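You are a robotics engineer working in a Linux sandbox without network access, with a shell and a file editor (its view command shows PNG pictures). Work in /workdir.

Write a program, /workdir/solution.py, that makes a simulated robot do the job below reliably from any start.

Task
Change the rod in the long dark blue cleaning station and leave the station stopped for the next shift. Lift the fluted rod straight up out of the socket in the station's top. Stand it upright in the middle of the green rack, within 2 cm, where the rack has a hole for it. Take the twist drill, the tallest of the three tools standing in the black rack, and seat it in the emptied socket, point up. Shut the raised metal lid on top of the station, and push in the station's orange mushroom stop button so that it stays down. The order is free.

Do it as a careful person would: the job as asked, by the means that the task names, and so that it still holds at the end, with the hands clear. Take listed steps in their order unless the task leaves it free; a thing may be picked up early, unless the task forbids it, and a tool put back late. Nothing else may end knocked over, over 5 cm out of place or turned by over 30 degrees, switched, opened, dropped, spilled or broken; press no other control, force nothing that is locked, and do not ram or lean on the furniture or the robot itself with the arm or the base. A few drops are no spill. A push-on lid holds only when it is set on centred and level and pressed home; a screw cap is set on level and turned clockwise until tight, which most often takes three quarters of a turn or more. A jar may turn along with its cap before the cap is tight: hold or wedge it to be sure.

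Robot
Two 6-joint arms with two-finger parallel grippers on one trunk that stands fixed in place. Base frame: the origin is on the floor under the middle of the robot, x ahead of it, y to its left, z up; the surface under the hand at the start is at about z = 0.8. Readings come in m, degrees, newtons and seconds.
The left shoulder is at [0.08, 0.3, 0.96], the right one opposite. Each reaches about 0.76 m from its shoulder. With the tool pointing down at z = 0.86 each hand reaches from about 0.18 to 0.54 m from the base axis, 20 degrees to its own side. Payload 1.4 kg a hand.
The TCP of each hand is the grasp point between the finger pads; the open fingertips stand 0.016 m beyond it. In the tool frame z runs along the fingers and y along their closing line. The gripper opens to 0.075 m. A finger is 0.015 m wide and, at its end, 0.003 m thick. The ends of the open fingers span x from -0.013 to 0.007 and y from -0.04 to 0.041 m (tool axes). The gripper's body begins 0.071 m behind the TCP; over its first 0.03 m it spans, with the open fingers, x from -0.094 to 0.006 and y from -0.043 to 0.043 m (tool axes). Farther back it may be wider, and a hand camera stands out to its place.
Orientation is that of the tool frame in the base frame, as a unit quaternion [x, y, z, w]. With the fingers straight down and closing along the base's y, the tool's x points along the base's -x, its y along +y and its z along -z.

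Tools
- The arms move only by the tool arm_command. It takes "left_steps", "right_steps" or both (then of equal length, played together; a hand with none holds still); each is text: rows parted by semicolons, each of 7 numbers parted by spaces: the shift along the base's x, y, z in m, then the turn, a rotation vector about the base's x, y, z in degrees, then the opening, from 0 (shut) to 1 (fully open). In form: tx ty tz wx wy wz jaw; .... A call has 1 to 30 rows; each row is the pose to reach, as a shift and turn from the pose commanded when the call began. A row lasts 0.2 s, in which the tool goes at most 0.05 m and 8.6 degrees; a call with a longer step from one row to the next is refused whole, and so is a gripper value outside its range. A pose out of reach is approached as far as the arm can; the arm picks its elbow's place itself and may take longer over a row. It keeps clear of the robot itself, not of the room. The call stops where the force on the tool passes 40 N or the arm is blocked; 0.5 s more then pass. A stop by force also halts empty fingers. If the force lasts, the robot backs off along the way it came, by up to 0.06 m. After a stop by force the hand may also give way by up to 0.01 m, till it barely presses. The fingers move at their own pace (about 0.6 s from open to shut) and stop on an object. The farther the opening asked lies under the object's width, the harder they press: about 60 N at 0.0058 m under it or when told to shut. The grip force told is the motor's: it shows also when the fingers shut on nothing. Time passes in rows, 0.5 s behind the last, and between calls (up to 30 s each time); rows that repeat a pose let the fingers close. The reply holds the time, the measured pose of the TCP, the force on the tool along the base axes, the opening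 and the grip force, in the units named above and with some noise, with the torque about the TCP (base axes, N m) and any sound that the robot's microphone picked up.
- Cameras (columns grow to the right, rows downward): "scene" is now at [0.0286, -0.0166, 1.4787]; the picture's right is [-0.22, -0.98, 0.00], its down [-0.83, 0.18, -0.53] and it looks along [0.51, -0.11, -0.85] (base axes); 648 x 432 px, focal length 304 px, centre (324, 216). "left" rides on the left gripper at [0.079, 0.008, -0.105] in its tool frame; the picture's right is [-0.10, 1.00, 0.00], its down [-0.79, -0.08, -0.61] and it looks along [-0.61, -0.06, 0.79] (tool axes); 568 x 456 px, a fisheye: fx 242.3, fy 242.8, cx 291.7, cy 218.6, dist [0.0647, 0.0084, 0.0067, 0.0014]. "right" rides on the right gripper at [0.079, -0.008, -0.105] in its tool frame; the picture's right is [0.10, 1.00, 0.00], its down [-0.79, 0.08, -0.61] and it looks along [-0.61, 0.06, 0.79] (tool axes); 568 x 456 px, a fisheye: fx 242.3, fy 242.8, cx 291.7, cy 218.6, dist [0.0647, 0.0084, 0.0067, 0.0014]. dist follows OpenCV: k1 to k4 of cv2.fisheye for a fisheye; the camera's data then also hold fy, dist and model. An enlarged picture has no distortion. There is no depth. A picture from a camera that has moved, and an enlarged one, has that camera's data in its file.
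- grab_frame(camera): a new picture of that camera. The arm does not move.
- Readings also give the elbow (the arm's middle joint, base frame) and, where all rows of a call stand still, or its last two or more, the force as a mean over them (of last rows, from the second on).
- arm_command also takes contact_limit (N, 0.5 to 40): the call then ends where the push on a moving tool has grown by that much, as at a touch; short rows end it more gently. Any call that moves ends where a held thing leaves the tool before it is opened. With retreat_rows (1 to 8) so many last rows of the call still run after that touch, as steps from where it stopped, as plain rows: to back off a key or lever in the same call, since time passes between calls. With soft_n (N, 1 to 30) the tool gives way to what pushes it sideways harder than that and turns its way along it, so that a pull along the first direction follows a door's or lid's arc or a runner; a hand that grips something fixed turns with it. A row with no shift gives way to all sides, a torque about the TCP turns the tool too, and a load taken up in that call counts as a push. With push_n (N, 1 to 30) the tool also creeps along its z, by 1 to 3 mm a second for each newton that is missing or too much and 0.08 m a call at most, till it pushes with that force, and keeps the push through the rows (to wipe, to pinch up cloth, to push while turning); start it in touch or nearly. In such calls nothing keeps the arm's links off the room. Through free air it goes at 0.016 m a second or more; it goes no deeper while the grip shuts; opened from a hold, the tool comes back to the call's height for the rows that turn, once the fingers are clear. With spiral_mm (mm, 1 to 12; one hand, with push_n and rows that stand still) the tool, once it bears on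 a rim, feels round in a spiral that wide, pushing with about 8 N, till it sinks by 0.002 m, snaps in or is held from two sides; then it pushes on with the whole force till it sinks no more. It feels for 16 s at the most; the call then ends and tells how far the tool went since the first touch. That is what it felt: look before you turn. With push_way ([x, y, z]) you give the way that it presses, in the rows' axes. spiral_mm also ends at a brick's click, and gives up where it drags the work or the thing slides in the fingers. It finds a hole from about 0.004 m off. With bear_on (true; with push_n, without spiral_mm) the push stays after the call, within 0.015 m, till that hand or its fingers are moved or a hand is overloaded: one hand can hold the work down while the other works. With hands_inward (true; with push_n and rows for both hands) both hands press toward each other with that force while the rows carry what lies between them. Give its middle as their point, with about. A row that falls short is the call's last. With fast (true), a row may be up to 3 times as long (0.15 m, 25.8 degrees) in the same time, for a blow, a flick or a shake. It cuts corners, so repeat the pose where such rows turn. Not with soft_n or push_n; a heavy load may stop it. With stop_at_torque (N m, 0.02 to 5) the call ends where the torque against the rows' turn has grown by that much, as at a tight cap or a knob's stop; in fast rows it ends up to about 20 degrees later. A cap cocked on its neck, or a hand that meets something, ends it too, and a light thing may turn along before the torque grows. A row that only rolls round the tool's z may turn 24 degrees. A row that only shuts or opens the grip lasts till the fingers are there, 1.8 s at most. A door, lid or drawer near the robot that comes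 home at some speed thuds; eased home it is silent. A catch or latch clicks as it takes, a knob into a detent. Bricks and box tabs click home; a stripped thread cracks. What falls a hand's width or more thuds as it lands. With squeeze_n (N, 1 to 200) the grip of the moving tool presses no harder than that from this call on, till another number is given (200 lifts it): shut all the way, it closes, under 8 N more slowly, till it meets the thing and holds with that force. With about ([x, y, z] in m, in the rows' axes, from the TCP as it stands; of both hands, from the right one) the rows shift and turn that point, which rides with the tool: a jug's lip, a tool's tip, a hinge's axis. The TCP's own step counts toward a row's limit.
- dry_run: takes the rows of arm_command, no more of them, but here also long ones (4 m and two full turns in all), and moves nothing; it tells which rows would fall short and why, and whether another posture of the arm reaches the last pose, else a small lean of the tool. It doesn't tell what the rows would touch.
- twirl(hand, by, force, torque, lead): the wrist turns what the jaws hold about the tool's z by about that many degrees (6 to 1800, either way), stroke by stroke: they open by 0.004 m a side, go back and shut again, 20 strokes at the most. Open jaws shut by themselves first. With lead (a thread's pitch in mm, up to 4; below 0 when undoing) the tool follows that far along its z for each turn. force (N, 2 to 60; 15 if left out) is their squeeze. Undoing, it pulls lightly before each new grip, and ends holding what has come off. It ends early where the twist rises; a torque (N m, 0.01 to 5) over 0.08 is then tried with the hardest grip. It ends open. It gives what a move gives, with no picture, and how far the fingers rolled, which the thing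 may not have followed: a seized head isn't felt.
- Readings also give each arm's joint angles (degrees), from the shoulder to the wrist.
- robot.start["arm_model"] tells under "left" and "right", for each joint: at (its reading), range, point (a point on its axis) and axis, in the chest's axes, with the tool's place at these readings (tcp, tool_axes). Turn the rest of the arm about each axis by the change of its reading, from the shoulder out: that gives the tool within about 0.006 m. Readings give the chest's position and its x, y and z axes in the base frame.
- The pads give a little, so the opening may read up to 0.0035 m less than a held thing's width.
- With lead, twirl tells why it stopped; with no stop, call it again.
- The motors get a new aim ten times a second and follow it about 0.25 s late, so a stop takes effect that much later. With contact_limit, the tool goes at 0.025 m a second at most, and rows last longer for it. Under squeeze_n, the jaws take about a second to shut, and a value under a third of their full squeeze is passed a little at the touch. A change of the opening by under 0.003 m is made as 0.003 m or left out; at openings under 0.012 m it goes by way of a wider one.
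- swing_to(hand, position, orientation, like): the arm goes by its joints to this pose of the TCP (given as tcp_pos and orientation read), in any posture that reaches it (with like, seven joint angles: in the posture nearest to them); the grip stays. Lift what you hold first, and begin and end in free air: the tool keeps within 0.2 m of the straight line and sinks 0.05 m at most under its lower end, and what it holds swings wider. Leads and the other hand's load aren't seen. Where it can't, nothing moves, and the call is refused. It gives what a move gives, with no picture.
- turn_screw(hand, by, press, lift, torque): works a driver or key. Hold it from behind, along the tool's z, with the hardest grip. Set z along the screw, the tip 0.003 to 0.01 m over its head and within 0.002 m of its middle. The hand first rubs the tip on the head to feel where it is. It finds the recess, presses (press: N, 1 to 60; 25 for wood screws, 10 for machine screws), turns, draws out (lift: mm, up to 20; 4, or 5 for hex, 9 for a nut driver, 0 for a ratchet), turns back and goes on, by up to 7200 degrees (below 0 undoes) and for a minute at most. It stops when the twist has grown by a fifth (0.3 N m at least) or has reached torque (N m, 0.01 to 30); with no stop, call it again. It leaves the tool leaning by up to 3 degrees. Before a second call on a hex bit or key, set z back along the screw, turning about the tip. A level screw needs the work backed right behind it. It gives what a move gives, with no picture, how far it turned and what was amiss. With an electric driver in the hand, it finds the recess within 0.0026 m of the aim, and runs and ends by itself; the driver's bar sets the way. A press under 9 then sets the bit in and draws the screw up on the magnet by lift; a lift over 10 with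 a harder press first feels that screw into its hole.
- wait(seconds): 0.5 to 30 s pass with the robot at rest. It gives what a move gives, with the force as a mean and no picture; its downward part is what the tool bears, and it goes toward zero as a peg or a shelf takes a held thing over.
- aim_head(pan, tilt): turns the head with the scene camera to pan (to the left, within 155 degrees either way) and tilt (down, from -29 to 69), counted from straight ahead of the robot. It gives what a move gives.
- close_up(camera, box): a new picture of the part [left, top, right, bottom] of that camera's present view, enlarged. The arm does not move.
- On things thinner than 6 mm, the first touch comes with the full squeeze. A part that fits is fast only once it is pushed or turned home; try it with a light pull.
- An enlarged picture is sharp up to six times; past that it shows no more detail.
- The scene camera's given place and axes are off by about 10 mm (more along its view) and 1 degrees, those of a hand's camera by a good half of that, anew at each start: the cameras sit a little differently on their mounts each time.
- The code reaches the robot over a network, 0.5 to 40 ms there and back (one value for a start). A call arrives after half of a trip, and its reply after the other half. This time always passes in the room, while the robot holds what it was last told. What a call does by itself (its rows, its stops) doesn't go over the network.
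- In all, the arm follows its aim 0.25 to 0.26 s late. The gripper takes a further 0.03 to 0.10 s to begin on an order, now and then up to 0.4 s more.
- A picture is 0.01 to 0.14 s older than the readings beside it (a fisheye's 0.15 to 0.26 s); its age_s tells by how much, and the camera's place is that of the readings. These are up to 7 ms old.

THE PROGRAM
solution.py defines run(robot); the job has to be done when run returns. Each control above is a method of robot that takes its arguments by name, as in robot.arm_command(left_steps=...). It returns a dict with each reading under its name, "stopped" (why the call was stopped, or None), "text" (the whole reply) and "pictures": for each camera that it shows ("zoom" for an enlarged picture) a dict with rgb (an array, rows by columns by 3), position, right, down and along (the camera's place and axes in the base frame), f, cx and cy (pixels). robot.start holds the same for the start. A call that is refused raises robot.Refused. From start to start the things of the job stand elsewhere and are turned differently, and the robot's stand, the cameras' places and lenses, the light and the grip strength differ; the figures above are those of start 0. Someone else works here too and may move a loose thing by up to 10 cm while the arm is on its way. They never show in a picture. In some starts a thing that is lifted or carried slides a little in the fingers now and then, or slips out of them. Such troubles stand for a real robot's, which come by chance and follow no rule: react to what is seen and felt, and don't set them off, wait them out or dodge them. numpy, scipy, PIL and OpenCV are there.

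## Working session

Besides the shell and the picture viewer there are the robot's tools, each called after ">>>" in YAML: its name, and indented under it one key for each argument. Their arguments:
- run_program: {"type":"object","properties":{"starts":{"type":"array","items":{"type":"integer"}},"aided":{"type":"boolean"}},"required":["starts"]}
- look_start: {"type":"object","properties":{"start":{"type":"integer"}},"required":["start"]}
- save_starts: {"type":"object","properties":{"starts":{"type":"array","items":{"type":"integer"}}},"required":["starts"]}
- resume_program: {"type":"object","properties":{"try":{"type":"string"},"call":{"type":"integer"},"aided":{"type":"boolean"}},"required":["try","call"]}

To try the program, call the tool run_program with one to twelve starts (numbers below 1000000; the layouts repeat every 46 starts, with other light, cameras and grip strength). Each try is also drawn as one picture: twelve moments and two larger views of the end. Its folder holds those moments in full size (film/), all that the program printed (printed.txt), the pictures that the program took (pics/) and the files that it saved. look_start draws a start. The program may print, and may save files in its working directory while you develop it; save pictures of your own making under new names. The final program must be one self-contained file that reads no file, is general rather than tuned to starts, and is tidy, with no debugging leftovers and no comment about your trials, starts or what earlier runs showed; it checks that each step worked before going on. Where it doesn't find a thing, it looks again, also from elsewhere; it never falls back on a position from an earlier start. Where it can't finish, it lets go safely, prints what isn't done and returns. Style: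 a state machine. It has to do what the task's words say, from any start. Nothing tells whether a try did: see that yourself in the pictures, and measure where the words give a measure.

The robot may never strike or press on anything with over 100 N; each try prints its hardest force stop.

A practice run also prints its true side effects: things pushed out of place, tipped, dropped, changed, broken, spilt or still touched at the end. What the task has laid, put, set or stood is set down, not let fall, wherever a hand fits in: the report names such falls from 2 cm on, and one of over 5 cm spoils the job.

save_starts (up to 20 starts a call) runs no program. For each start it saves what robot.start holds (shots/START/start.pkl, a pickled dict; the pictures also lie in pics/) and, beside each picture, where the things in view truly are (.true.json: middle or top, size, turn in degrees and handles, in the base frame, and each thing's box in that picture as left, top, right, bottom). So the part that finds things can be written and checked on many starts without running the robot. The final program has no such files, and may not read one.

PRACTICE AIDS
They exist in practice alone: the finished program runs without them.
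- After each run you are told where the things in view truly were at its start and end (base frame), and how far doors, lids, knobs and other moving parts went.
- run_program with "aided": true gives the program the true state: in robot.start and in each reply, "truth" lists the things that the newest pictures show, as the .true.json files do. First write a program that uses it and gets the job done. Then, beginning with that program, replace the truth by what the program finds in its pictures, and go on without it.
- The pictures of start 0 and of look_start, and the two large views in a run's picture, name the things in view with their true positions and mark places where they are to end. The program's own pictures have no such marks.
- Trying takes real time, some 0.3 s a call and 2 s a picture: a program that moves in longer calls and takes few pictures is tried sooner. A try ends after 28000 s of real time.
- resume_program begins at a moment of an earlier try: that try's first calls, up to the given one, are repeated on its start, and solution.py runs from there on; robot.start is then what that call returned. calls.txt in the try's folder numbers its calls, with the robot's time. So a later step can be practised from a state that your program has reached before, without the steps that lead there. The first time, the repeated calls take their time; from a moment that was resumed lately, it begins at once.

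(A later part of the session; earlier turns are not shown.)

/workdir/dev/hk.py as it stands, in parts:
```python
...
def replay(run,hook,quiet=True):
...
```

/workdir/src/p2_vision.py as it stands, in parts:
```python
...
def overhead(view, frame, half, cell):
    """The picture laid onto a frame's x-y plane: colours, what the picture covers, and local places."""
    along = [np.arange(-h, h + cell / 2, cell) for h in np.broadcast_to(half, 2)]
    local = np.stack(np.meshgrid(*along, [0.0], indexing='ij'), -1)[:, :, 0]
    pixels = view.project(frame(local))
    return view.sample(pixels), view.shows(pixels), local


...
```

```bash
cd /workdir; for s in 16 2 7 29 38; do echo "== $s"; grep -E "DBG (state|INJ|foot at|stands|pick|held|sighted)|^[0-9]+ [a-zA-Z_]+:|Not done" runs/042_start$s/dbg.txt | awk '$1>=75' | sed 's/DBG //; s/state //' | cut -c1-70 | head -60 | tr '\n' ';'; echo; done
```

```text
== 16
80 take_piece;90 pick [1.6 1.5 0.7] [ 0.9 -0.1];91 held 0.0083 [68.7 -0.2 21.2] [-0.947  0.001 -0.322];95 set_piece;99 sighted green rack [ 3. -2. -0.];123 INJECTED rod socket [-6. 16.  0.];126 set_piece: injected stand;126 find_piece;131 seek_piece;144 fetch_piece;149 fetch_piece: the rod was not made out where it lies;149 seek_piece;162 fetch_piece;167 fetch_piece: the rod was not made out where it lies;167 seek_piece;180 fetch_piece;185 fetch_piece: the rod was not made out where it lies;185 seek_piece;198 fetch_piece;203 fetch_piece: the rod was not made out where it lies;203 seek_piece;216 fetch_piece;234 fetch_piece: the fingers missed the rod;238 seek_piece;253 fetch_piece;258 fetch_piece: the rod was not made out where it lies;259 seek_piece;273 fetch_piece;278 fetch_piece: the rod was not made out where it lies;278 seek_piece;292 fetch_piece;297 fetch_piece: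 the rod was not made out where it lies;297 seek_piece;311 fetch_piece;316 fetch_piece: the rod was not made out where it lies;316 seek_piece;330 fetch_piece;335 fetch_piece: the rod was not made out where it lies;335 seek_piece;349 fetch_piece;354 fetch_piece: the rod was not made out where it lies;355 seek_piece;369 fetch_piece;374 fetch_piece: the rod was not made out where it lies;374 seek_piece;388 seek_piece: the rod was not found on the bench;388 find_piece;399 foot at 0 [-14.6  17.9   0. ];400 stands [0.99 0.54] 0.74;400 take_piece;409 pick [0.6 0.6 4.5] [1.2 0. ];410 pick [-0.4 -0.9  0.7] [ 1.6 -0.1];411 held 0.009 [53.3  1.1 30.9] [-0.892  0.002 -0.451];416 set_piece;420 sighted green rack [-24.  18.  -1.];424 sighted green rack [ 1.  2. -0.];440 INJECTED rod green rack [-15.   5.   0.];443 set_piece: injected stand;443 find_piece;447 sighted green rack [ 9. -2.  4.];
== 2
80 take_piece;92 pick [-0.9  0.  -0.6] [1.  0.1];93 held 0.0084 [60.2 -0.3 23.1] [-0.933  0.001 -0.361];97 set_piece;101 sighted green rack [ 2. -1.  0.];129 INJECTED rod socket [ 2. 14.  0.];132 set_piece: injected stand;132 find_piece;144 find_piece: a part of the station is not where it was expected;144 find_piece;156 find_piece: a part of the station is not where it was expected;156 find_piece;165 foot at 0 [-6.6 18.9  0. ];166 stands [0.99 0.83] 0.73;166 seek_piece;179 fetch_piece;187 fetch_piece: the rod was not made out where it lies;187 seek_piece;200 fetch_piece;208 fetch_piece: the rod was not made out where it lies;208 seek_piece;221 fetch_piece;229 fetch_piece: the rod was not made out where it lies;229 seek_piece;242 fetch_piece;250 fetch_piece: the rod was not made out where it lies;250 seek_piece;263 fetch_piece;271 fetch_piece: the rod was not made out where it lies;271 seek_piece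;284 fetch_piece;301 fetch_piece: the fingers missed the rod;303 seek_piece;318 fetch_piece;323 fetch_piece: the rod was not made out where it lies;323 seek_piece;338 fetch_piece;343 fetch_piece: the rod was not made out where it lies;343 seek_piece;358 fetch_piece;363 fetch_piece: the rod was not made out where it lies;363 seek_piece;378 fetch_piece;396 fetch_piece: the fingers missed the rod;400 seek_piece;415 fetch_piece;420 fetch_piece: the rod was not made out where it lies;420 seek_piece;434 fetch_piece;442 fetch_piece: the rod was not made out where it lies;442 seek_piece;456 fetch_piece;464 fetch_piece: the rod was not made out where it lies;464 seek_piece;478 fetch_piece;483 fetch_piece: the rod was not made out where it lies;483 seek_piece;497 fetch_piece;515 fetch_piece: the fingers missed the rod;520 seek_piece;
== 7
82 take_piece;92 pick [-1.  -0.1 -3.2] [1.6 0. ];93 pick [ 0.5 -0.8  0.1] [1.3 0.1];94 held 0.0083 [60.5  0.4 21. ] [-0.932 -0.002 -0.362];98 set_piece;102 sighted green rack [ 3. -2.  0.];125 INJECTED rod socket [ 1. 15.  0.];128 set_piece: injected stand;128 find_piece;137 foot at 0 [-6.1 15.9  0. ];138 stands [0.99 0.77] 0.67;138 take_piece;151 pick [ 1.8 -1.   7.8] [-0.   0.3];152 pick [-1.5 -0.3 -1.8] [ 1.2 -0.2];153 held 0.0083 [56.9 -0.3 22.5] [-0.931  0.006 -0.366];157 set_piece;161 sighted green rack [1. 0. 0.];165 sighted green rack [ 1. -0. -0.];181 INJECTED rod green rack [11.  9.  0.];184 set_piece: injected stand;184 find_piece;188 sighted green rack [ 2. -1. -5.];189 foot at 4 [10.4 11.9  0. ];190 stands [0.99 0.57] -0.75;190 take_piece;198 pick [-0.5  1.4  1.2] [ 1.6 -0.3];199 held 0.0089 [55.4 -1.  31.1] [-0.894  0.004 -0.448];204 set_piece;208 sighted green rack [ 1. -2. -3.];239 find_piece;243 sighted green rack [ 1. -0. -3.];244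 stands [0.99 0.99] 0.63;244 next_part;244 choose_drill;261 sighted black rack [ 3. -1. -0.];261 take_piece;269 pick [-0.5  1.7  1.3] [ 1.4 -0. ];270 held 0.0083 [56.6  0.3 24.2] [-0.915 -0.009 -0.404];275 set_piece;279 sighted black rack [ 3. -2. -1.];305 INJECTED drill black rack [-7. 14.  0.];308 set_piece: injected stand;308 find_piece;312 sighted black rack [ 4. -2. -1.];313 foot at 3 [-0.6  0.9  0. ];314 stands [0.08 0.11] 0.01;314 foot at 5 [1.4 3.4 0. ];315 stands [0.99 0.67] 0.67;315 take_piece;323 pick [2.8 3.4 6.5] [-0.1 -0.5];324 pick [2.2 3.3 5.9] [-0.3 -0.8];325 pick [3.5 2.9 6. ] [-1.  -0.6];326 pick [2.9 3.1 5.5] [-0.7 -1. ];327 pick [3.7 2.2 5.4] [-1.1 -0.8];328 pick [2.5 1.9 5.3] [-0.8 -0.8];329 pick [2.3 1.7 5.1] [-0.6 -0.7];331 take_piece: the fingers missed the drill;337 find_piece;341 sighted black rack [ 3. -2.  1.];342 foot at 7 [-0.1  0.9  0. ];
== 29
85 next_part;85 choose_rod;95 take_piece;104 pick [ 0.  -0.2  0.7] [ 1.5 -0. ];105 held 0.0085 [69.6 -0.8 21.6] [-0.945  0.003 -0.326];109 set_piece;113 sighted green rack [ 1.  1. -0.];136 INJECTED rod socket [10.  7.  0.];139 set_piece: injected stand;139 find_piece;144 foot at 0 [7.4 5.9 0. ];145 stands [0.99 0.99] 0.78;145 take_piece;151 take_piece: the socket was lost from view;152 find_piece;157 foot at 0 [7.4 5.9 0. ];158 stands [0.99 0.99] 0.81;158 take_piece;164 take_piece: the socket was lost from view;165 find_piece;170 foot at 0 [7.4 5.9 0. ];171 stands [0.99 0.99] 0.81;171 seek_piece;183 fetch_piece;187 fetch_piece: the rod was not made out where it lies;187 seek_piece;199 fetch_piece;203 fetch_piece: the rod was not made out where it lies;203 seek_piece;215 fetch_piece;219 fetch_piece: the rod was not made out where it lies;219 seek_piece;231 fetch_piece;235 fetch_piece: the rod was not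 made out where it lies;235 seek_piece;247 fetch_piece;261 fetch_piece: the left arm was stopped: stopped in row 9 (left hand;266 seek_piece;281 fetch_piece;285 fetch_piece: the rod was not made out where it lies;287 seek_piece;300 fetch_piece;300 fetch_piece: the left arm cannot reach [0.403 0.141 0.897];300 seek_piece;311 fetch_piece;315 fetch_piece: the rod was not made out where it lies;315 seek_piece;328 fetch_piece;332 fetch_piece: the rod was not made out where it lies;332 seek_piece;345 fetch_piece;362 fetch_piece: the left arm was stopped: stopped in row 3 (left hand;365 seek_piece;379 fetch_piece;383 fetch_piece: the rod was not made out where it lies;383 seek_piece;396 fetch_piece;400 fetch_piece: the rod was not made out where it lies;402 seek_piece;415 fetch_piece;
== 38
81 take_piece;91 pick [-1.8  0.2 -6.2] [2.  0.2];92 pick [ 0.8 -0.9  2.7] [ 1.1 -0.2];93 held 0.0086 [72.1  0.  21.8] [-0.948  0.003 -0.318];98 set_piece;102 sighted green rack [ 5.  3. -1.];123 INJECTED rod socket [ -6. -12.   0.];126 set_piece: injected stand;126 find_piece;135 foot at 0 [-12.1 -15.1   0. ];136 stands [0.28 0.99] 0.83;136 take_piece;140 take_piece: the socket was lost from view;140 find_piece;149 foot at 0 [-11.1  -6.6   0. ];150 stands [0.92 0.99] 0.87;150 take_piece;161 pick [-0.5  0.   1.1] [ 1.5 -0.1];162 held 0.009 [62.  -0.3 23.2] [-0.93   0.003 -0.368];167 set_piece;171 sighted green rack [ 0.  0. -1.];175 sighted green rack [-0. -1.  0.];201 INJECTED rod green rack [-13.  -9.   0.];204 set_piece: injected stand;204 find_piece;208 sighted green rack [ 2. -0. -3.];209 foot at 4 [-13.6  -6.1   0. ];210 stands [0.99 0.99] 0.63;210 seek_piece;223 fetch_piece;228 fetch_piece: the rod was not made out where it lies;228 seek_piece;241 fetch_piece;246 fetch_piece: the rod was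 not made out where it lies;246 seek_piece;259 fetch_piece;264 fetch_piece: the rod was not made out where it lies;264 seek_piece;277 fetch_piece;282 fetch_piece: the rod was not made out where it lies;282 seek_piece;295 fetch_piece;300 fetch_piece: the rod was not made out where it lies;300 seek_piece;313 fetch_piece;313 fetch_piece: the left arm cannot reach [0.411 0.193 0.897];313 seek_piece;323 fetch_piece;328 fetch_piece: the rod was not made out where it lies;329 seek_piece;342 fetch_piece;347 fetch_piece: the rod was not made out where it lies;347 seek_piece;360 fetch_piece;365 fetch_piece: the rod was not made out where it lies;365 seek_piece;378 fetch_piece;378 fetch_piece: the left arm cannot reach [0.411 0.193 0.897];378 seek_piece;388 fetch_piece;
```

```bash
cd /workdir; grep -n "class Silhouette" -A 95 src/p2_vision.py; cat dev/hk.py
```

```text
140:class Silhouette:
141-    """The outline of a mirroring rod that stands near a frame's z axis, on the plane there that faces the camera."""
142-
143-    def __init__(self, views, frame, low, high):
144-        self.eye = frame.local(views[0].camera.origin)
145-        self.aside = unit(np.cross(UP, self.eye))
146-        self.cell = max(0.5 * np.linalg.norm(self.eye) / views[0].focal[0], 0.00005)
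147-        count = int(0.012 / self.cell)
148-        self.across, self.along = np.arange(-count, count + 1) * self.cell, np.arange(low, high, self.cell)
149-        plane = self.along[:, None, None] * UP + self.across[:, None] * self.aside
150-        self.pictures = np.array([view.sample(view.project(frame(plane))) for view in views])
151-        edges = [first_edges(self.pictures[:, :, ::way][:, :, :count * 9 // 10], count // 14) for way in (1, -1)]
152-        votes = [ndimage.gaussian_filter1d(np.bincount(columns, 0.3 + rows / len(self.along), count), 2)
153-                 for rows, columns in edges]
154-        left, right = np.meshgrid(self.across[:count], -self.across[:count], indexing='ij')
155-        likely = np.exp(-((left + right) / 0.01) ** 2 - ((right - left - 2 * ROD_RADIUS) / 0.002) ** 2)
156-        pair = np.unravel_index(np.argmax(np.outer(*votes) * likely), likely.shape)
157-        self.flanks = []
158-        for way, column, (rows, columns) in zip((1, -1), pair, edges):
159-            straight = np.abs(columns - column) <= 4
160-            self.flanks.append((self.along[rows[straight]], way * self.across[columns[straight]]))
161-
162-    def shares(self, low, high):
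163-        """How much of each flank is seen between two heights."""
164-        return np.array([np.sum((along > low) & (along < high)) for along, _ in self.flanks]) * self.cell / (high - low)
165-
166-    def sides(self, low, high):
167-        return np.array([across[(along > low) & (along < high)].mean() for along, across in self.flanks])
168-
169-    def stands(self):
170-        """Whether a rod runs through the whole picture, by its flanks or by being darker than what is beside it."""
171-        ends, shade = self.along[[0, -1]], np.log(self.pictures[0] @ BRIGHT + 15)
172-        left, core, right = (np.median(shade[:, np.abs(self.across - at) < 0.003], 1) for at in (-0.011, 0, 0.011))
173-        shares, darker = self.shares(*ends), np.median(np.minimum(left, right) - core)
174-        print('DBG stands', np.round(shares, 2), round(darker, 2))
175-        return darker > 0.25 or (shares.sum() > 1.25 and abs(np.ptp(self.sides(*ends)) - 2 * ROD_RADIUS) < 0.0012)
176-
177-    def foot(self):
178-        """How plainly the rod's lower end shows, and its middle or None. The rod's width tells its distance."""
179-        if self.shares(*self.along[[0, -1]]).min() < 0.08:
180-            return 0.0, None
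181-        distance, radius = np.hypot(*self.eye[:2]), ROD_RADIUS - ROD_CHAMFER
182-        offsets = self.across - self.sides(*self.along[[0, -1]]).mean()
183-        inner = np.abs(offsets) < 0.8 * radius
184-        columns, rows = first_edges(self.pictures.swapaxes(1, 2)[:, inner], 1)
185-        slope = self.eye[2] / distance
186-        votes = self.along[rows] + slope * np.sqrt(radius ** 2 - offsets[inner][columns] ** 2)
187-        ends = np.arange(self.along[0] + 0.003, self.along[-1] - 0.008, self.cell)
188-        arc = np.sum(np.abs(votes - ends[:, None]) < 3 * self.cell, 1) / inner.sum()
189-        begins = [np.mean(self.shares(end + 0.0007, end + 0.0037) - self.shares(end - 0.003, end)) for end in ends]
190-        best = np.argmax(ndimage.gaussian_filter1d(arc, 1.5) + begins)
191-        end = ends[best]
192-        flanks = self.shares(end, end + 0.008)
193-        print('DBG foot', round(arc[best], 2), round(begins[best], 2), flanks)
194-        if min(arc[best], begins[best]) < 0.2 or flanks.min() < 0.15 or arc[best] + begins[best] < 0.8:
195-            return 0.0, None
196-        sides = self.sides(end, end + 0.008)
197-        lowest = sides.mean() * self.aside + (end - slope * radius) * UP
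198-        nearest = self.eye + (2 * ROD_RADIUS / np.ptp(sides) - radius / distance) * (lowest - self.eye)
199-        return arc[best] + begins[best] + flanks.mean(), nearest - radius * np.cross(self.aside, UP)
200-
201-
202-def find_feet(view, frame, half):
203-    """Places on a frame's plane that show the round foot and both flanks of a standing rod, the plainest first."""
204-    places = overhead(view, frame, half, 0.0005)[2]
205-    toward = unit((frame.local(view.camera.origin) - places) * [1, 1, 0])
206-    shade = copy.copy(view)
207-    shade.rgb = np.log(cv2.GaussianBlur(view.rgb, (0, 0), 1.2) + 15)
208-
209-    def edge(angle, height):
210-        spoke = toward @ spin(2, angle)
211-        rim, step = places + ROD_RADIUS * spoke + height * UP, 0.0005 * spoke - 0.0003 * np.cos(angle) * UP
212-        inner, outer = (shade.sample(view.project(frame(rim + side * step))) for side in (-1, 1))
213-        return np.sqrt(np.linalg.norm(outer - inner, axis=-1))
214-
215-    score = np.mean([edge(angle, 0.0) for angle in np.linspace(-1.1, 1.1, 11)], 0)
216-    for angle in (-np.pi / 2, np.pi / 2):
217-        score *= np.mean([edge(angle, height) for height in np.linspace(0.001, 0.02, 12)], 0)
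218-    return places[tuple(peaks(score, 17, 0.3).T)]
219-
220-
221-def dark_spots(view, frame, half):
222-    """Hole-sized dark spots on a frame's plane: local places and the colour round each."""
223-    cell = 0.001
224-    colour, seen, local = overhead(view, frame, half, cell)
225-    shade = np.log(colour.max(-1) + 6)
226-    across, down = np.mgrid[-12:13, -12:13] * cell
227-    radius, angle = np.hypot(across, down) / (BORE + CHAMFER), np.arctan2(down, across)
228-    ring = (radius > 1.3) & (radius < 1.8)
229-    around = np.sort([mean_under(shade, ring & (np.cos(angle - k * np.pi / 4) > 0.9)) for k in range(8)], 0)
230-    score = (around[0] + around[1]) / 2 - mean_under(shade, radius < 0.62)
231-    found = tuple(peaks(score * ndimage.binary_erosion(seen, iterations=8), 15, 0.18)[:80].T)
232-    return local[found], mean_under(colour, ring)[found]
233-
234-
235-def greenness(colour):
# replays a run with its own program, calling hook(module, replay) first
from feet import *
class Done(BaseException):pass
def replay(run,hook,quiet=True):
    run='/workdir/runs/'+run;m=own(run);r=Replay(run);jobs=[]
    J0=m.Job.__init__
    def init(s,robot):J0(s,robot);m.job=s
    m.Job.__init__=init
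    if not quiet:m.print=lambda *a:print(r.i,*a)
    hook(m,r)
    try:m.run(r)
    except Done:pass
    except End as e:print('END',e)
    return m,r
def bgr(v):return np.ascontiguousarray(v.rgb[...,::-1].astype(np.uint8))
def dots(im,px,c=(0,0,255),r=1):
    for p in np.reshape(px,(-1,2)):
        if np.abs(p).max()<5000:cv2.circle(im,tuple(np.round(p*16).astype(int)),int(r*16),c,-1,cv2.LINE_AA,4)
    return im
def sheet(ims,cols,w=400,path='/workdir/pics/m.png'):
    ims=[cv2.resize(i,None,fx=w/i.shape[1],fy=w/i.shape[1],interpolation=cv2.INTER_AREA) for i in ims];H=max(i.shape[0] for i in ims)
    s=np.zeros((H*((len(ims)+cols-1)//cols),w*cols,3),np.uint8)
    for k,i in enumerate(ims):s[k//cols*H:k//cols*H+i.shape[0],k%cols*w:k%cols*w+i.shape[1]]=i
    cv2.imwrite(path,s)
```

```bash
cd /workdir; sed -n 235,400p src/p2_vision.py; cat dev/pv.py
```

```text
def greenness(colour):
    return (colour[..., 1] - np.maximum(colour[..., 0], colour[..., 2])) / (colour[..., 1] + 10)


def match_grid(spots, columns, rows, slack):
    """The best grid of holes among the spots: which spots, and their cells counted from the middle."""
    best = (0.0, [], [])
    flat = spots[:, :2]
    terms = np.c_[flat, np.ones(len(flat))]
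    last = np.array([columns - 1, rows - 1])
    for corner in flat:
        steps = flat - corner
        near = steps[np.abs(np.log(np.linalg.norm(steps, axis=1) / PITCH + 1e-9)) < slack]
        for a, b in itertools.permutations(near, 2):
            if (a[0] * b[1] - a[1] * b[0]) < np.cos(1.2 * slack) * np.linalg.norm(a) * np.linalg.norm(b):
                continue
            cells = steps @ np.linalg.inv([a, b])
            for tolerance in (0.2, 0.25, 0.2):
                whole = np.round(cells)
                hit = (np.linalg.norm(cells - whole, axis=1) < tolerance) & (np.abs(whole).max(1) <= 3)
                cells = terms @ np.linalg.lstsq(terms[hit], whole[hit], rcond=None)[0]
            worth = hit * (1 - 2 * np.linalg.norm(cells - whole, axis=1))
            for start in itertools.product(range(1 - columns, 1), range(1 - rows, 1)):
                index = whole - start
                inside = hit & (index >= 0).all(1) & (index <= last).all(1)
                if worth[inside].sum() > best[0] and (np.ptp(index[inside], axis=0) == last).all():
                    best = (worth[inside].sum(), np.flatnonzero(inside), index[inside] - last / 2)
    return best[1:]


class Rack:
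    """A block with a grid of holes. Its frame lies in the middle of its top; tools maps holes to heights."""

    depth, rim, opening = 0.026, BORE, 0.03

    def __init__(self, name, rows, green):
        self.name, self.rows, self.green = name, rows, green
        self.holes = np.array([[i - 1, j - (rows - 1) / 2, 0] for i in range(3) for j in range(rows)]) * PITCH
        self.high = np.array([3, rows]) * PITCH / 2 + 0.001
        self.low = -self.high
        self.frame, self.tools, self.overview = None, {}, None

    def find(self, view, near, half, slack, spread):
        """The rack's frame if the picture shows it within half of the frame near, else None."""
        spots, colours = dark_spots(view, near, half)
        spots = spots[(greenness(colours) > 0.1) == self.green]
        used, cells = match_grid(spots, 3, self.rows, slack)
        if len(used) < self.rows + 3:
            return None
        model, places = np.c_[cells * PITCH, np.zeros(len(cells))], spots[used]
        product = (model - model.mean(0)).T @ (places - places.mean(0))
        angle = np.arctan2(product[0, 1] - product[1, 0], product[0, 0] + product[1, 1])
        frame = Frame(near(places.mean(0) - spin(2, angle) @ model.mean(0)), near.axes @ spin(2, angle))
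        pixels = view.project(near(places))
        frame = settle(frame, lambda f: (view.project(f(model)) - pixels).ravel(), spread, 1.0)
        if np.median(np.linalg.norm(view.meet(pixels, frame) - model, axis=1)) > 0.002:
            return None
        alike = np.pi / 2 if self.rows == 3 else np.pi
        return frame * Frame(np.zeros(3), spin(2, -alike * np.round(angle / alike)))

    def outline(self, eye):
        """The edge of each hole's dark part: its bore, or its rim where that hides the chamfer."""
        spokes = circle(16)
        hidden = ((eye - self.holes) @ spokes.T > eye[2])[..., None]
        points = self.holes[:, None] + spokes * BORE + CHAMFER * np.where(hidden, spokes, -UP)
        return points.reshape(-1, 3), np.tile(np.cross(UP, spokes), (len(self.holes), 1))

    def refine(self, view, near, reach, spread, whole=False):
        """The frame fitted to the holes in the picture, or None if too few show (with whole: on any of its sides)."""
        frame, seen = fit_outline(view, near, self.outline, brighter, reach, spread)
        counts = seen.reshape(-1, 16).sum(1) * (unit(near.local(view.camera.origin) - self.holes)[:, 2] > GRAZING)
        print('DBG holes', counts, np.round(1000 * near.local(frame.origin), 1))
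        grid = counts.reshape(3, -1)
        if whole and min(*grid[[0, -1]].max(1), *grid[:, [0, -1]].max(0)) < 6:
            return None
        return frame if np.maximum(counts - 6, 0).sum() >= 20 else None

    @staticmethod
    def hides_top(view, frame, hole):
        """Whether something hides the rack's plain top right behind a hole."""
        way = unit((frame.local(view.camera.origin) - hole) * [1, 1, 0])
        across = np.outer(np.arange(-3, 4), np.cross(UP, way)) / 1000
        patch = np.linspace(0.0085, 0.014, 8)[:, None, None] * way + across
        behind, around = (np.log(view.sample(view.project(frame(hole + points))) @ BRIGHT + 15)
                          for points in (-patch, 0.012 * circle(32)))
        return np.abs(behind - np.median(around)).mean() > 0.18 or not view.shows(view.project(frame(hole)))

    def measure_tools(self, views):
        """Tells the height of what stands in each hole from pictures taken from different sides.

        A tool breaks up the plain ground over its hole in each of them, and ends in a tip that glints.
        """
        heights, offsets = np.arange(0.014, 0.085, 0.001), np.linspace(-0.0065, 0.0065, 27)
        self.tools = {}
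        for index, hole in enumerate(self.holes):
            if not all(self.hides_top(view, frame, hole) for view, frame in views):
                continue
            busy, glint = [], []
            for view, frame in views:
                aside = unit(np.cross(UP, frame.local(view.camera.origin) - hole))
                pixels = view.project(frame(hole + heights[:, None, None] * UP + offsets[:, None] * aside))
                shade = ndimage.gaussian_filter(np.log(view.sample(pixels) @ BRIGHT + 15), 0.7)
                core = ndimage.uniform_filter1d(shade[:, 8:-8].mean(1), 5)
                shown = view.shows(pixels).all(1)
                busy.append(np.where(shown, np.ptp(shade, axis=1), np.inf))
                glint.append(np.where(shown, core - np.roll(core, 11), np.inf))
            filled = np.cumsum(np.where(np.min(busy, 0) > 0.2, 1, -2)).argmax()
            if filled > 18:
                self.tools[index] = heights[18 + np.min(glint, 0)[18:filled + 1].argmax()] + 0.003


class Socket:
    """The socket in the station's top, known by the steel ring round it. Its frame has the station's axes."""

    name, depth, rim, opening = 'socket', 0.0185, RING_RADIUS, 0.04
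    holes, low, high = np.zeros((1, 3)), np.array([-0.087, -0.46]), np.array([0.2, 0.45])

    def __init__(self):
        self.frame, self.tools = None, {}

    @staticmethod
    def fit(view, near, reach, spread):
        def contrast(change):
            return -change @ GREY_ON_BLUE + 0.3 * np.linalg.norm(change, axis=-1)

        return fit_disc(view, near, RING_RADIUS, contrast, reach, spread)

    def refine(self, view, near, reach, spread):
        """The frame fitted to the ring in the picture, or None if it doesn't bear it out."""
        frame, share = self.fit(view, near, reach, spread)
        return frame if share > 0.5 and unit(near.local(view.camera.origin))[2] > GRAZING else None

    def find(self, view, near, half, spread):
        """The ring's frame within half of the frame near, or None."""
        cell = 0.001
        colour, seen, local = overhead(view, near, half + 0.02, cell)
        across, down = np.mgrid[-20:21, -20:21] * cell
        radius, angle = np.hypot(across, down) / RING_RADIUS, np.arctan2(down, across)
        grey, steps = colour @ GREY_ON_BLUE, []
        for k in range(8):
            sector = np.cos(angle - k * np.pi / 4) > 0.9
            steps.append(mean_under(grey, sector & (abs(radius - 0.75) < 0.13))
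                         - mean_under(grey, sector & (abs(radius - 1.35) < 0.2)))
        score = np.sort(steps, 0)[1:4].mean(0) * seen
        fits = [self.fit(view, Frame(near(local[tuple(index)]), near.axes), (0.002, 0.002, 0.05), spread)
                for index in peaks(score, 15, 5)[:3]]
        frame, share = max(fits, key=lambda fit: fit[1], default=(None, 0))
        return frame if share > 0.6 else None


def yellowish(colour):
    red, green, blue = np.moveaxis(colour, -1, 0)
    return (blue < 0.8 * green) & (green > 0.75 * red) & (red > 0.8 * green) & (green > 90)


def find_button(view, near, half, spread):
    """The frame of the yellow disc under the orange stop button within half of the frame near, or None."""
    cell = 0.003
    colour, seen, local = overhead(view, near, np.add(half, 0.06), cell)
    red, green, blue = np.moveaxis(colour, -1, 0)
    radius = np.hypot(*np.mgrid[-29:30, -29:30]) * cell

    def share(mask, low, high):
        ring = (radius >= low) & (radius < high)
        return mean_under(mask & seen, ring) / np.maximum(mean_under(seen, ring), 0.5)

import sys
from walk import *
# pv.py out cols scale run:call ...
out,cols,scale=sys.argv[1],int(sys.argv[2]),float(sys.argv[3]);ims=[];cache={}
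for a in sys.argv[4:]:
    run,calls=a.split(':')
    if run not in cache:cache[run]=load('/workdir/runs/'+run)[1]
    for c in calls.split(','):
        n,kw,r=cache[run][int(c)-1]
        for cam,p in unpack(r)['pictures'].items():
            im=np.ascontiguousarray(p['rgb'][...,::-1]);s=scale*570/im.shape[1];im=cv2.resize(im,None,fx=s,fy=s,interpolation=cv2.INTER_AREA)
            cv2.putText(im,f'{run}:{c}',(4,14),0,0.45,(0,255,255),1);ims.append(im)
H=max(i.shape[0] for i in ims);W=max(i.shape[1] for i in ims)
sheet=np.zeros((H*((len(ims)+cols-1)//cols),W*cols,3),np.uint8)
for k,i in enumerate(ims):sheet[k//cols*H:k//cols*H+i.shape[0],k%cols*W:k%cols*W+i.shape[1]]=i
cv2.imwrite('/workdir/'+out,sheet)
```

```bash
cd /workdir/dev; awk '$1>=126 && $1<=131' ../runs/042_start16/dbg.txt; python3 pv.py ../pics/m.png 3 0.7 042_start16:128,129,130 042_start2:135,136,139 042_start29:150 042_start38:139; sed -n 127,133p ../runs/042_start16/calls.txt | cut -c1-100
```

```text
126 set_piece: injected stand
126 DBG state find_piece
129 DBG round 0.01255 0.71 [ 60.  -30.6 -38.4]
129 DBG round 0.01255 0.28 [ 22.2 -13.5 -29.2]
129 DBG round 0.01255 0.39 [-27.3  26.3  20.2]
130 DBG round 0.01255 0.62 [ 2.5 -3.4 -2. ]
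130 DBG round 0.01255 0.15 [-55.3  19.9  44.1]
131 DBG round 0.01255 0.6 [ 0.3 -0.2 -0.3]
131 DBG state seek_piece
127 194.7 s arm_command
128 195.7 s wait
129 195.7 s close_up
130 196.0 s close_up
131 196.2 s close_up
132 200.7 s arm_command
133 207.3 s arm_command
```

```bash
cd /workdir/dev; python3 pv.py pics/m.png 3 0.7 042_start16:129,130,131 042_start2:135,136,139 042_start29:150 042_start38:139; awk '$1>=132 && $1<=145' ../runs/042_start2/dbg.txt | cut -c1-60 | tr '\n' ';'; awk '$1>=145 && $1<=152' ../runs/042_start29/dbg.txt | cut -c1-60| tr '\n' ';'; awk '$1>=136 && $1<=141' ../runs/042_start38/dbg.txt | cut -c1-60| tr '\n' ';'
```

```text
132 set_piece: injected stand;132 DBG state find_piece;135 DBG round 0.01255 0.69 [ 75.4 -46.7 -46.9];135 DBG round 0.01255 0.42 [-48.6  33.   21.1];135 DBG round 0.01255 0.4 [-39.5  39.2  29. ];136 DBG round 0.01255 0.6 [ 5.9 -6.1 -5.9];139 DBG round 0.01255 0.72 [ 29.8  -8.1 -13.7];139 DBG round 0.01255 0.36 [-71.5  31.8  26.4];139 DBG round 0.01255 0.28 [-156.1   97.8   85.3];140 DBG round 0.01255 0.61 [12.3 -3.5 -6.1];140 DBG round 0.01255 0.21 [ 42.7  -5.3 -22.5];143 DBG round 0.01255 0.78 [ 60.4 -26.6 -41.2];143 DBG round 0.01255 0.35 [-43.1  24.   22.4];143 DBG round 0.01255 0.21 [ 39.4 -17.7 -44.1];144 DBG round 0.01255 0.56 [ 2.2 -2.8 -1.7];144 find_piece: a part of the station is not where it was ex;144 DBG state find_piece;145 DBG stands [0.99 0.99] 0.78;145 DBG state take_piece;146 DBG plan [-14.1 -13.3  -7.9  -6.6  -4.5  -3.   -1.3   0.;151 DBG round 0.01255 0.07 [ 2.2 -4.3 -2. ];151 DBG round 0.01255 0.43 [-1.9 -7.  -1.3];151 DBG round 0.01255 0.47 [ 17.  -11.2  -9.7];151 take_piece: the socket was lost from view;152 DBG state find_piece;136 DBG stands [0.28 0.99] 0.83;136 DBG state take_piece;137 DBG plan [-44.1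 -43.  -40.4 -39.2 -37.2 -35.8 -34.2 -32.;140 DBG round 0.01255 0.29 [ 2.4 -4.8  0.1];140 DBG round 0.01255 0.22 [ 0.5 -5.1 12.4];140 DBG round 0.01255 0.26 [-38.6   9.3  31. ];140 take_piece: the socket was lost from view;140 DBG state find_piece;
```

View /workdir/pics/m.png

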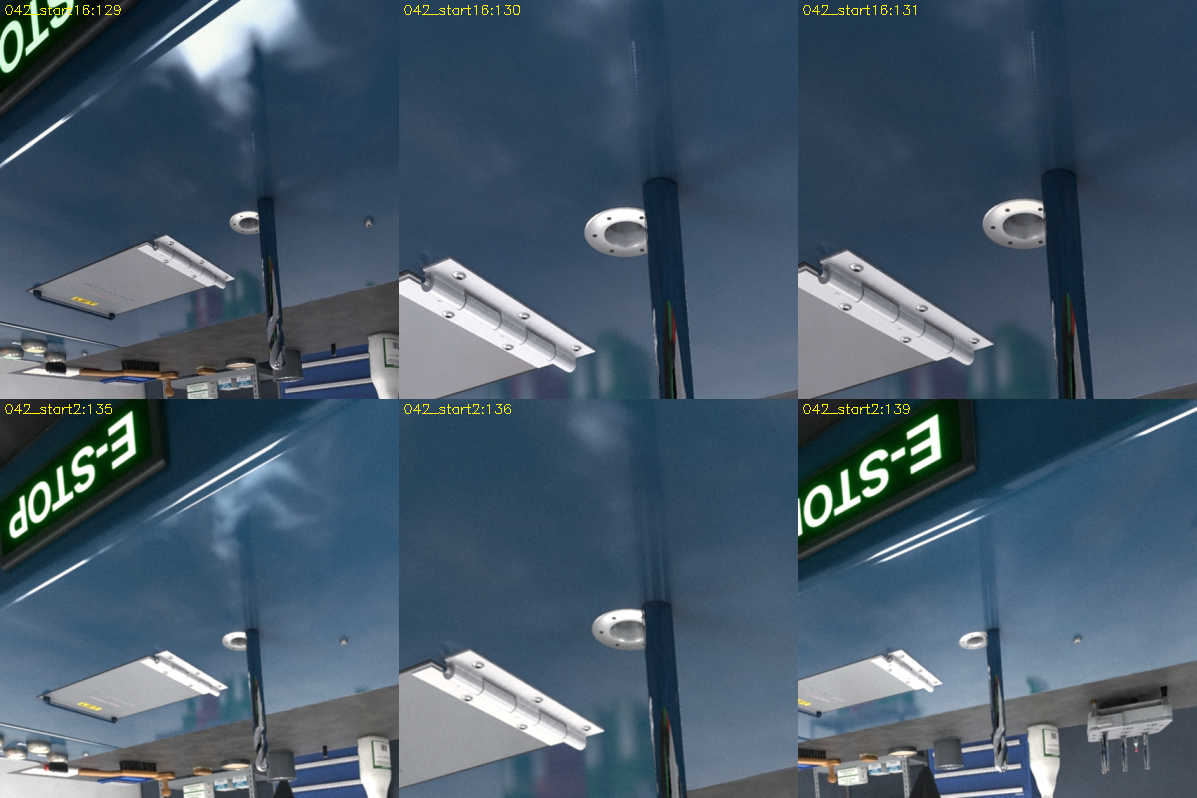

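```bash
cd /workdir/dev; grep -n "def peaks" -A 8 ../src/p2_vision.py; cat > d6.py <<'EOF'
from hk import *
def hook(m,r):
    f=m.find_feet;p0=m.peaks
    def ff(view,frame,half):
        def pk(score,size,least):
            idx=p0(score,size,0.0)[:3];pl=m.overhead(view,frame,half,0.0005)[2]
            print(r.i,[(round(float(score[tuple(i)]),2),np.round(1000*pl[tuple(i)][:2]).tolist()) for i in idx])
            return p0(score,size,least)
        m.peaks=pk
        try:return f(view,frame,half)
        finally:m.peaks=p0
    m.find_feet=ff
for s in sys.argv[1:]:
    print(s);replay('042_start'+s,hook)
EOF
timeout 560 python3 d6.py 16 13 24 2>&1 | grep -v "^END" | head -40
```

```text
44:def peaks(score, apart, least):
45-    """Indices of the local maxima of a score, the best first."""
46-    found = np.argwhere((score == ndimage.maximum_filter(score, apart)) & (score > least))
47-    return found[np.argsort(-score[tuple(found.T)])]
48-
49-
50-def settle(frame, misses, spread, scale, guess=None):
51-    """The frame near this one that makes misses(frame) small; spread is how far it may be off."""
52-    hop = frame.inverse() * (guess or frame)
16
131 [(0.19, [-6.0, 10.0]), (0.17, [-14.0, 26.0]), (0.14, [0.0, 8.0])]
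399 [(0.89, [-15.0, 18.0]), (0.48, [-0.0, 17.0]), (0.31, [28.0, 15.0])]
448 [(0.71, [-17.0, 10.0]), (0.4, [-8.0, -35.0]), (0.4, [-11.0, -13.0])]
13
131 [(0.67, [-19.0, -9.0]), (0.39, [3.0, -22.0]), (0.35, [-8.0, -16.0])]
190 [(0.64, [-4.0, 13.0]), (0.43, [11.0, 3.0]), (0.42, [35.0, -13.0])]
306 [(0.71, [11.0, -29.0]), (0.38, [-39.0, 57.0]), (0.33, [-1.0, -19.0])]
359 [(1.1, [-16.0, 4.0]), (0.58, [-7.0, -1.0]), (0.29, [28.0, -19.0])]
24
129 [(1.19, [-23.0, 3.0]), (0.27, [7.0, -6.0]), (0.2, [22.0, -11.0])]
185 [(0.41, [4.0, -8.0]), (0.39, [45.0, -29.0]), (0.29, [-39.0, 38.0])]
307 [(0.51, [-9.0, -4.0]), (0.28, [9.0, -7.0]), (0.25, [-39.0, -19.0])]
355 [(0.74, [11.0, -6.0]), (0.41, [-2.0, -2.0]), (0.39, [3.0, -3.0])]
```

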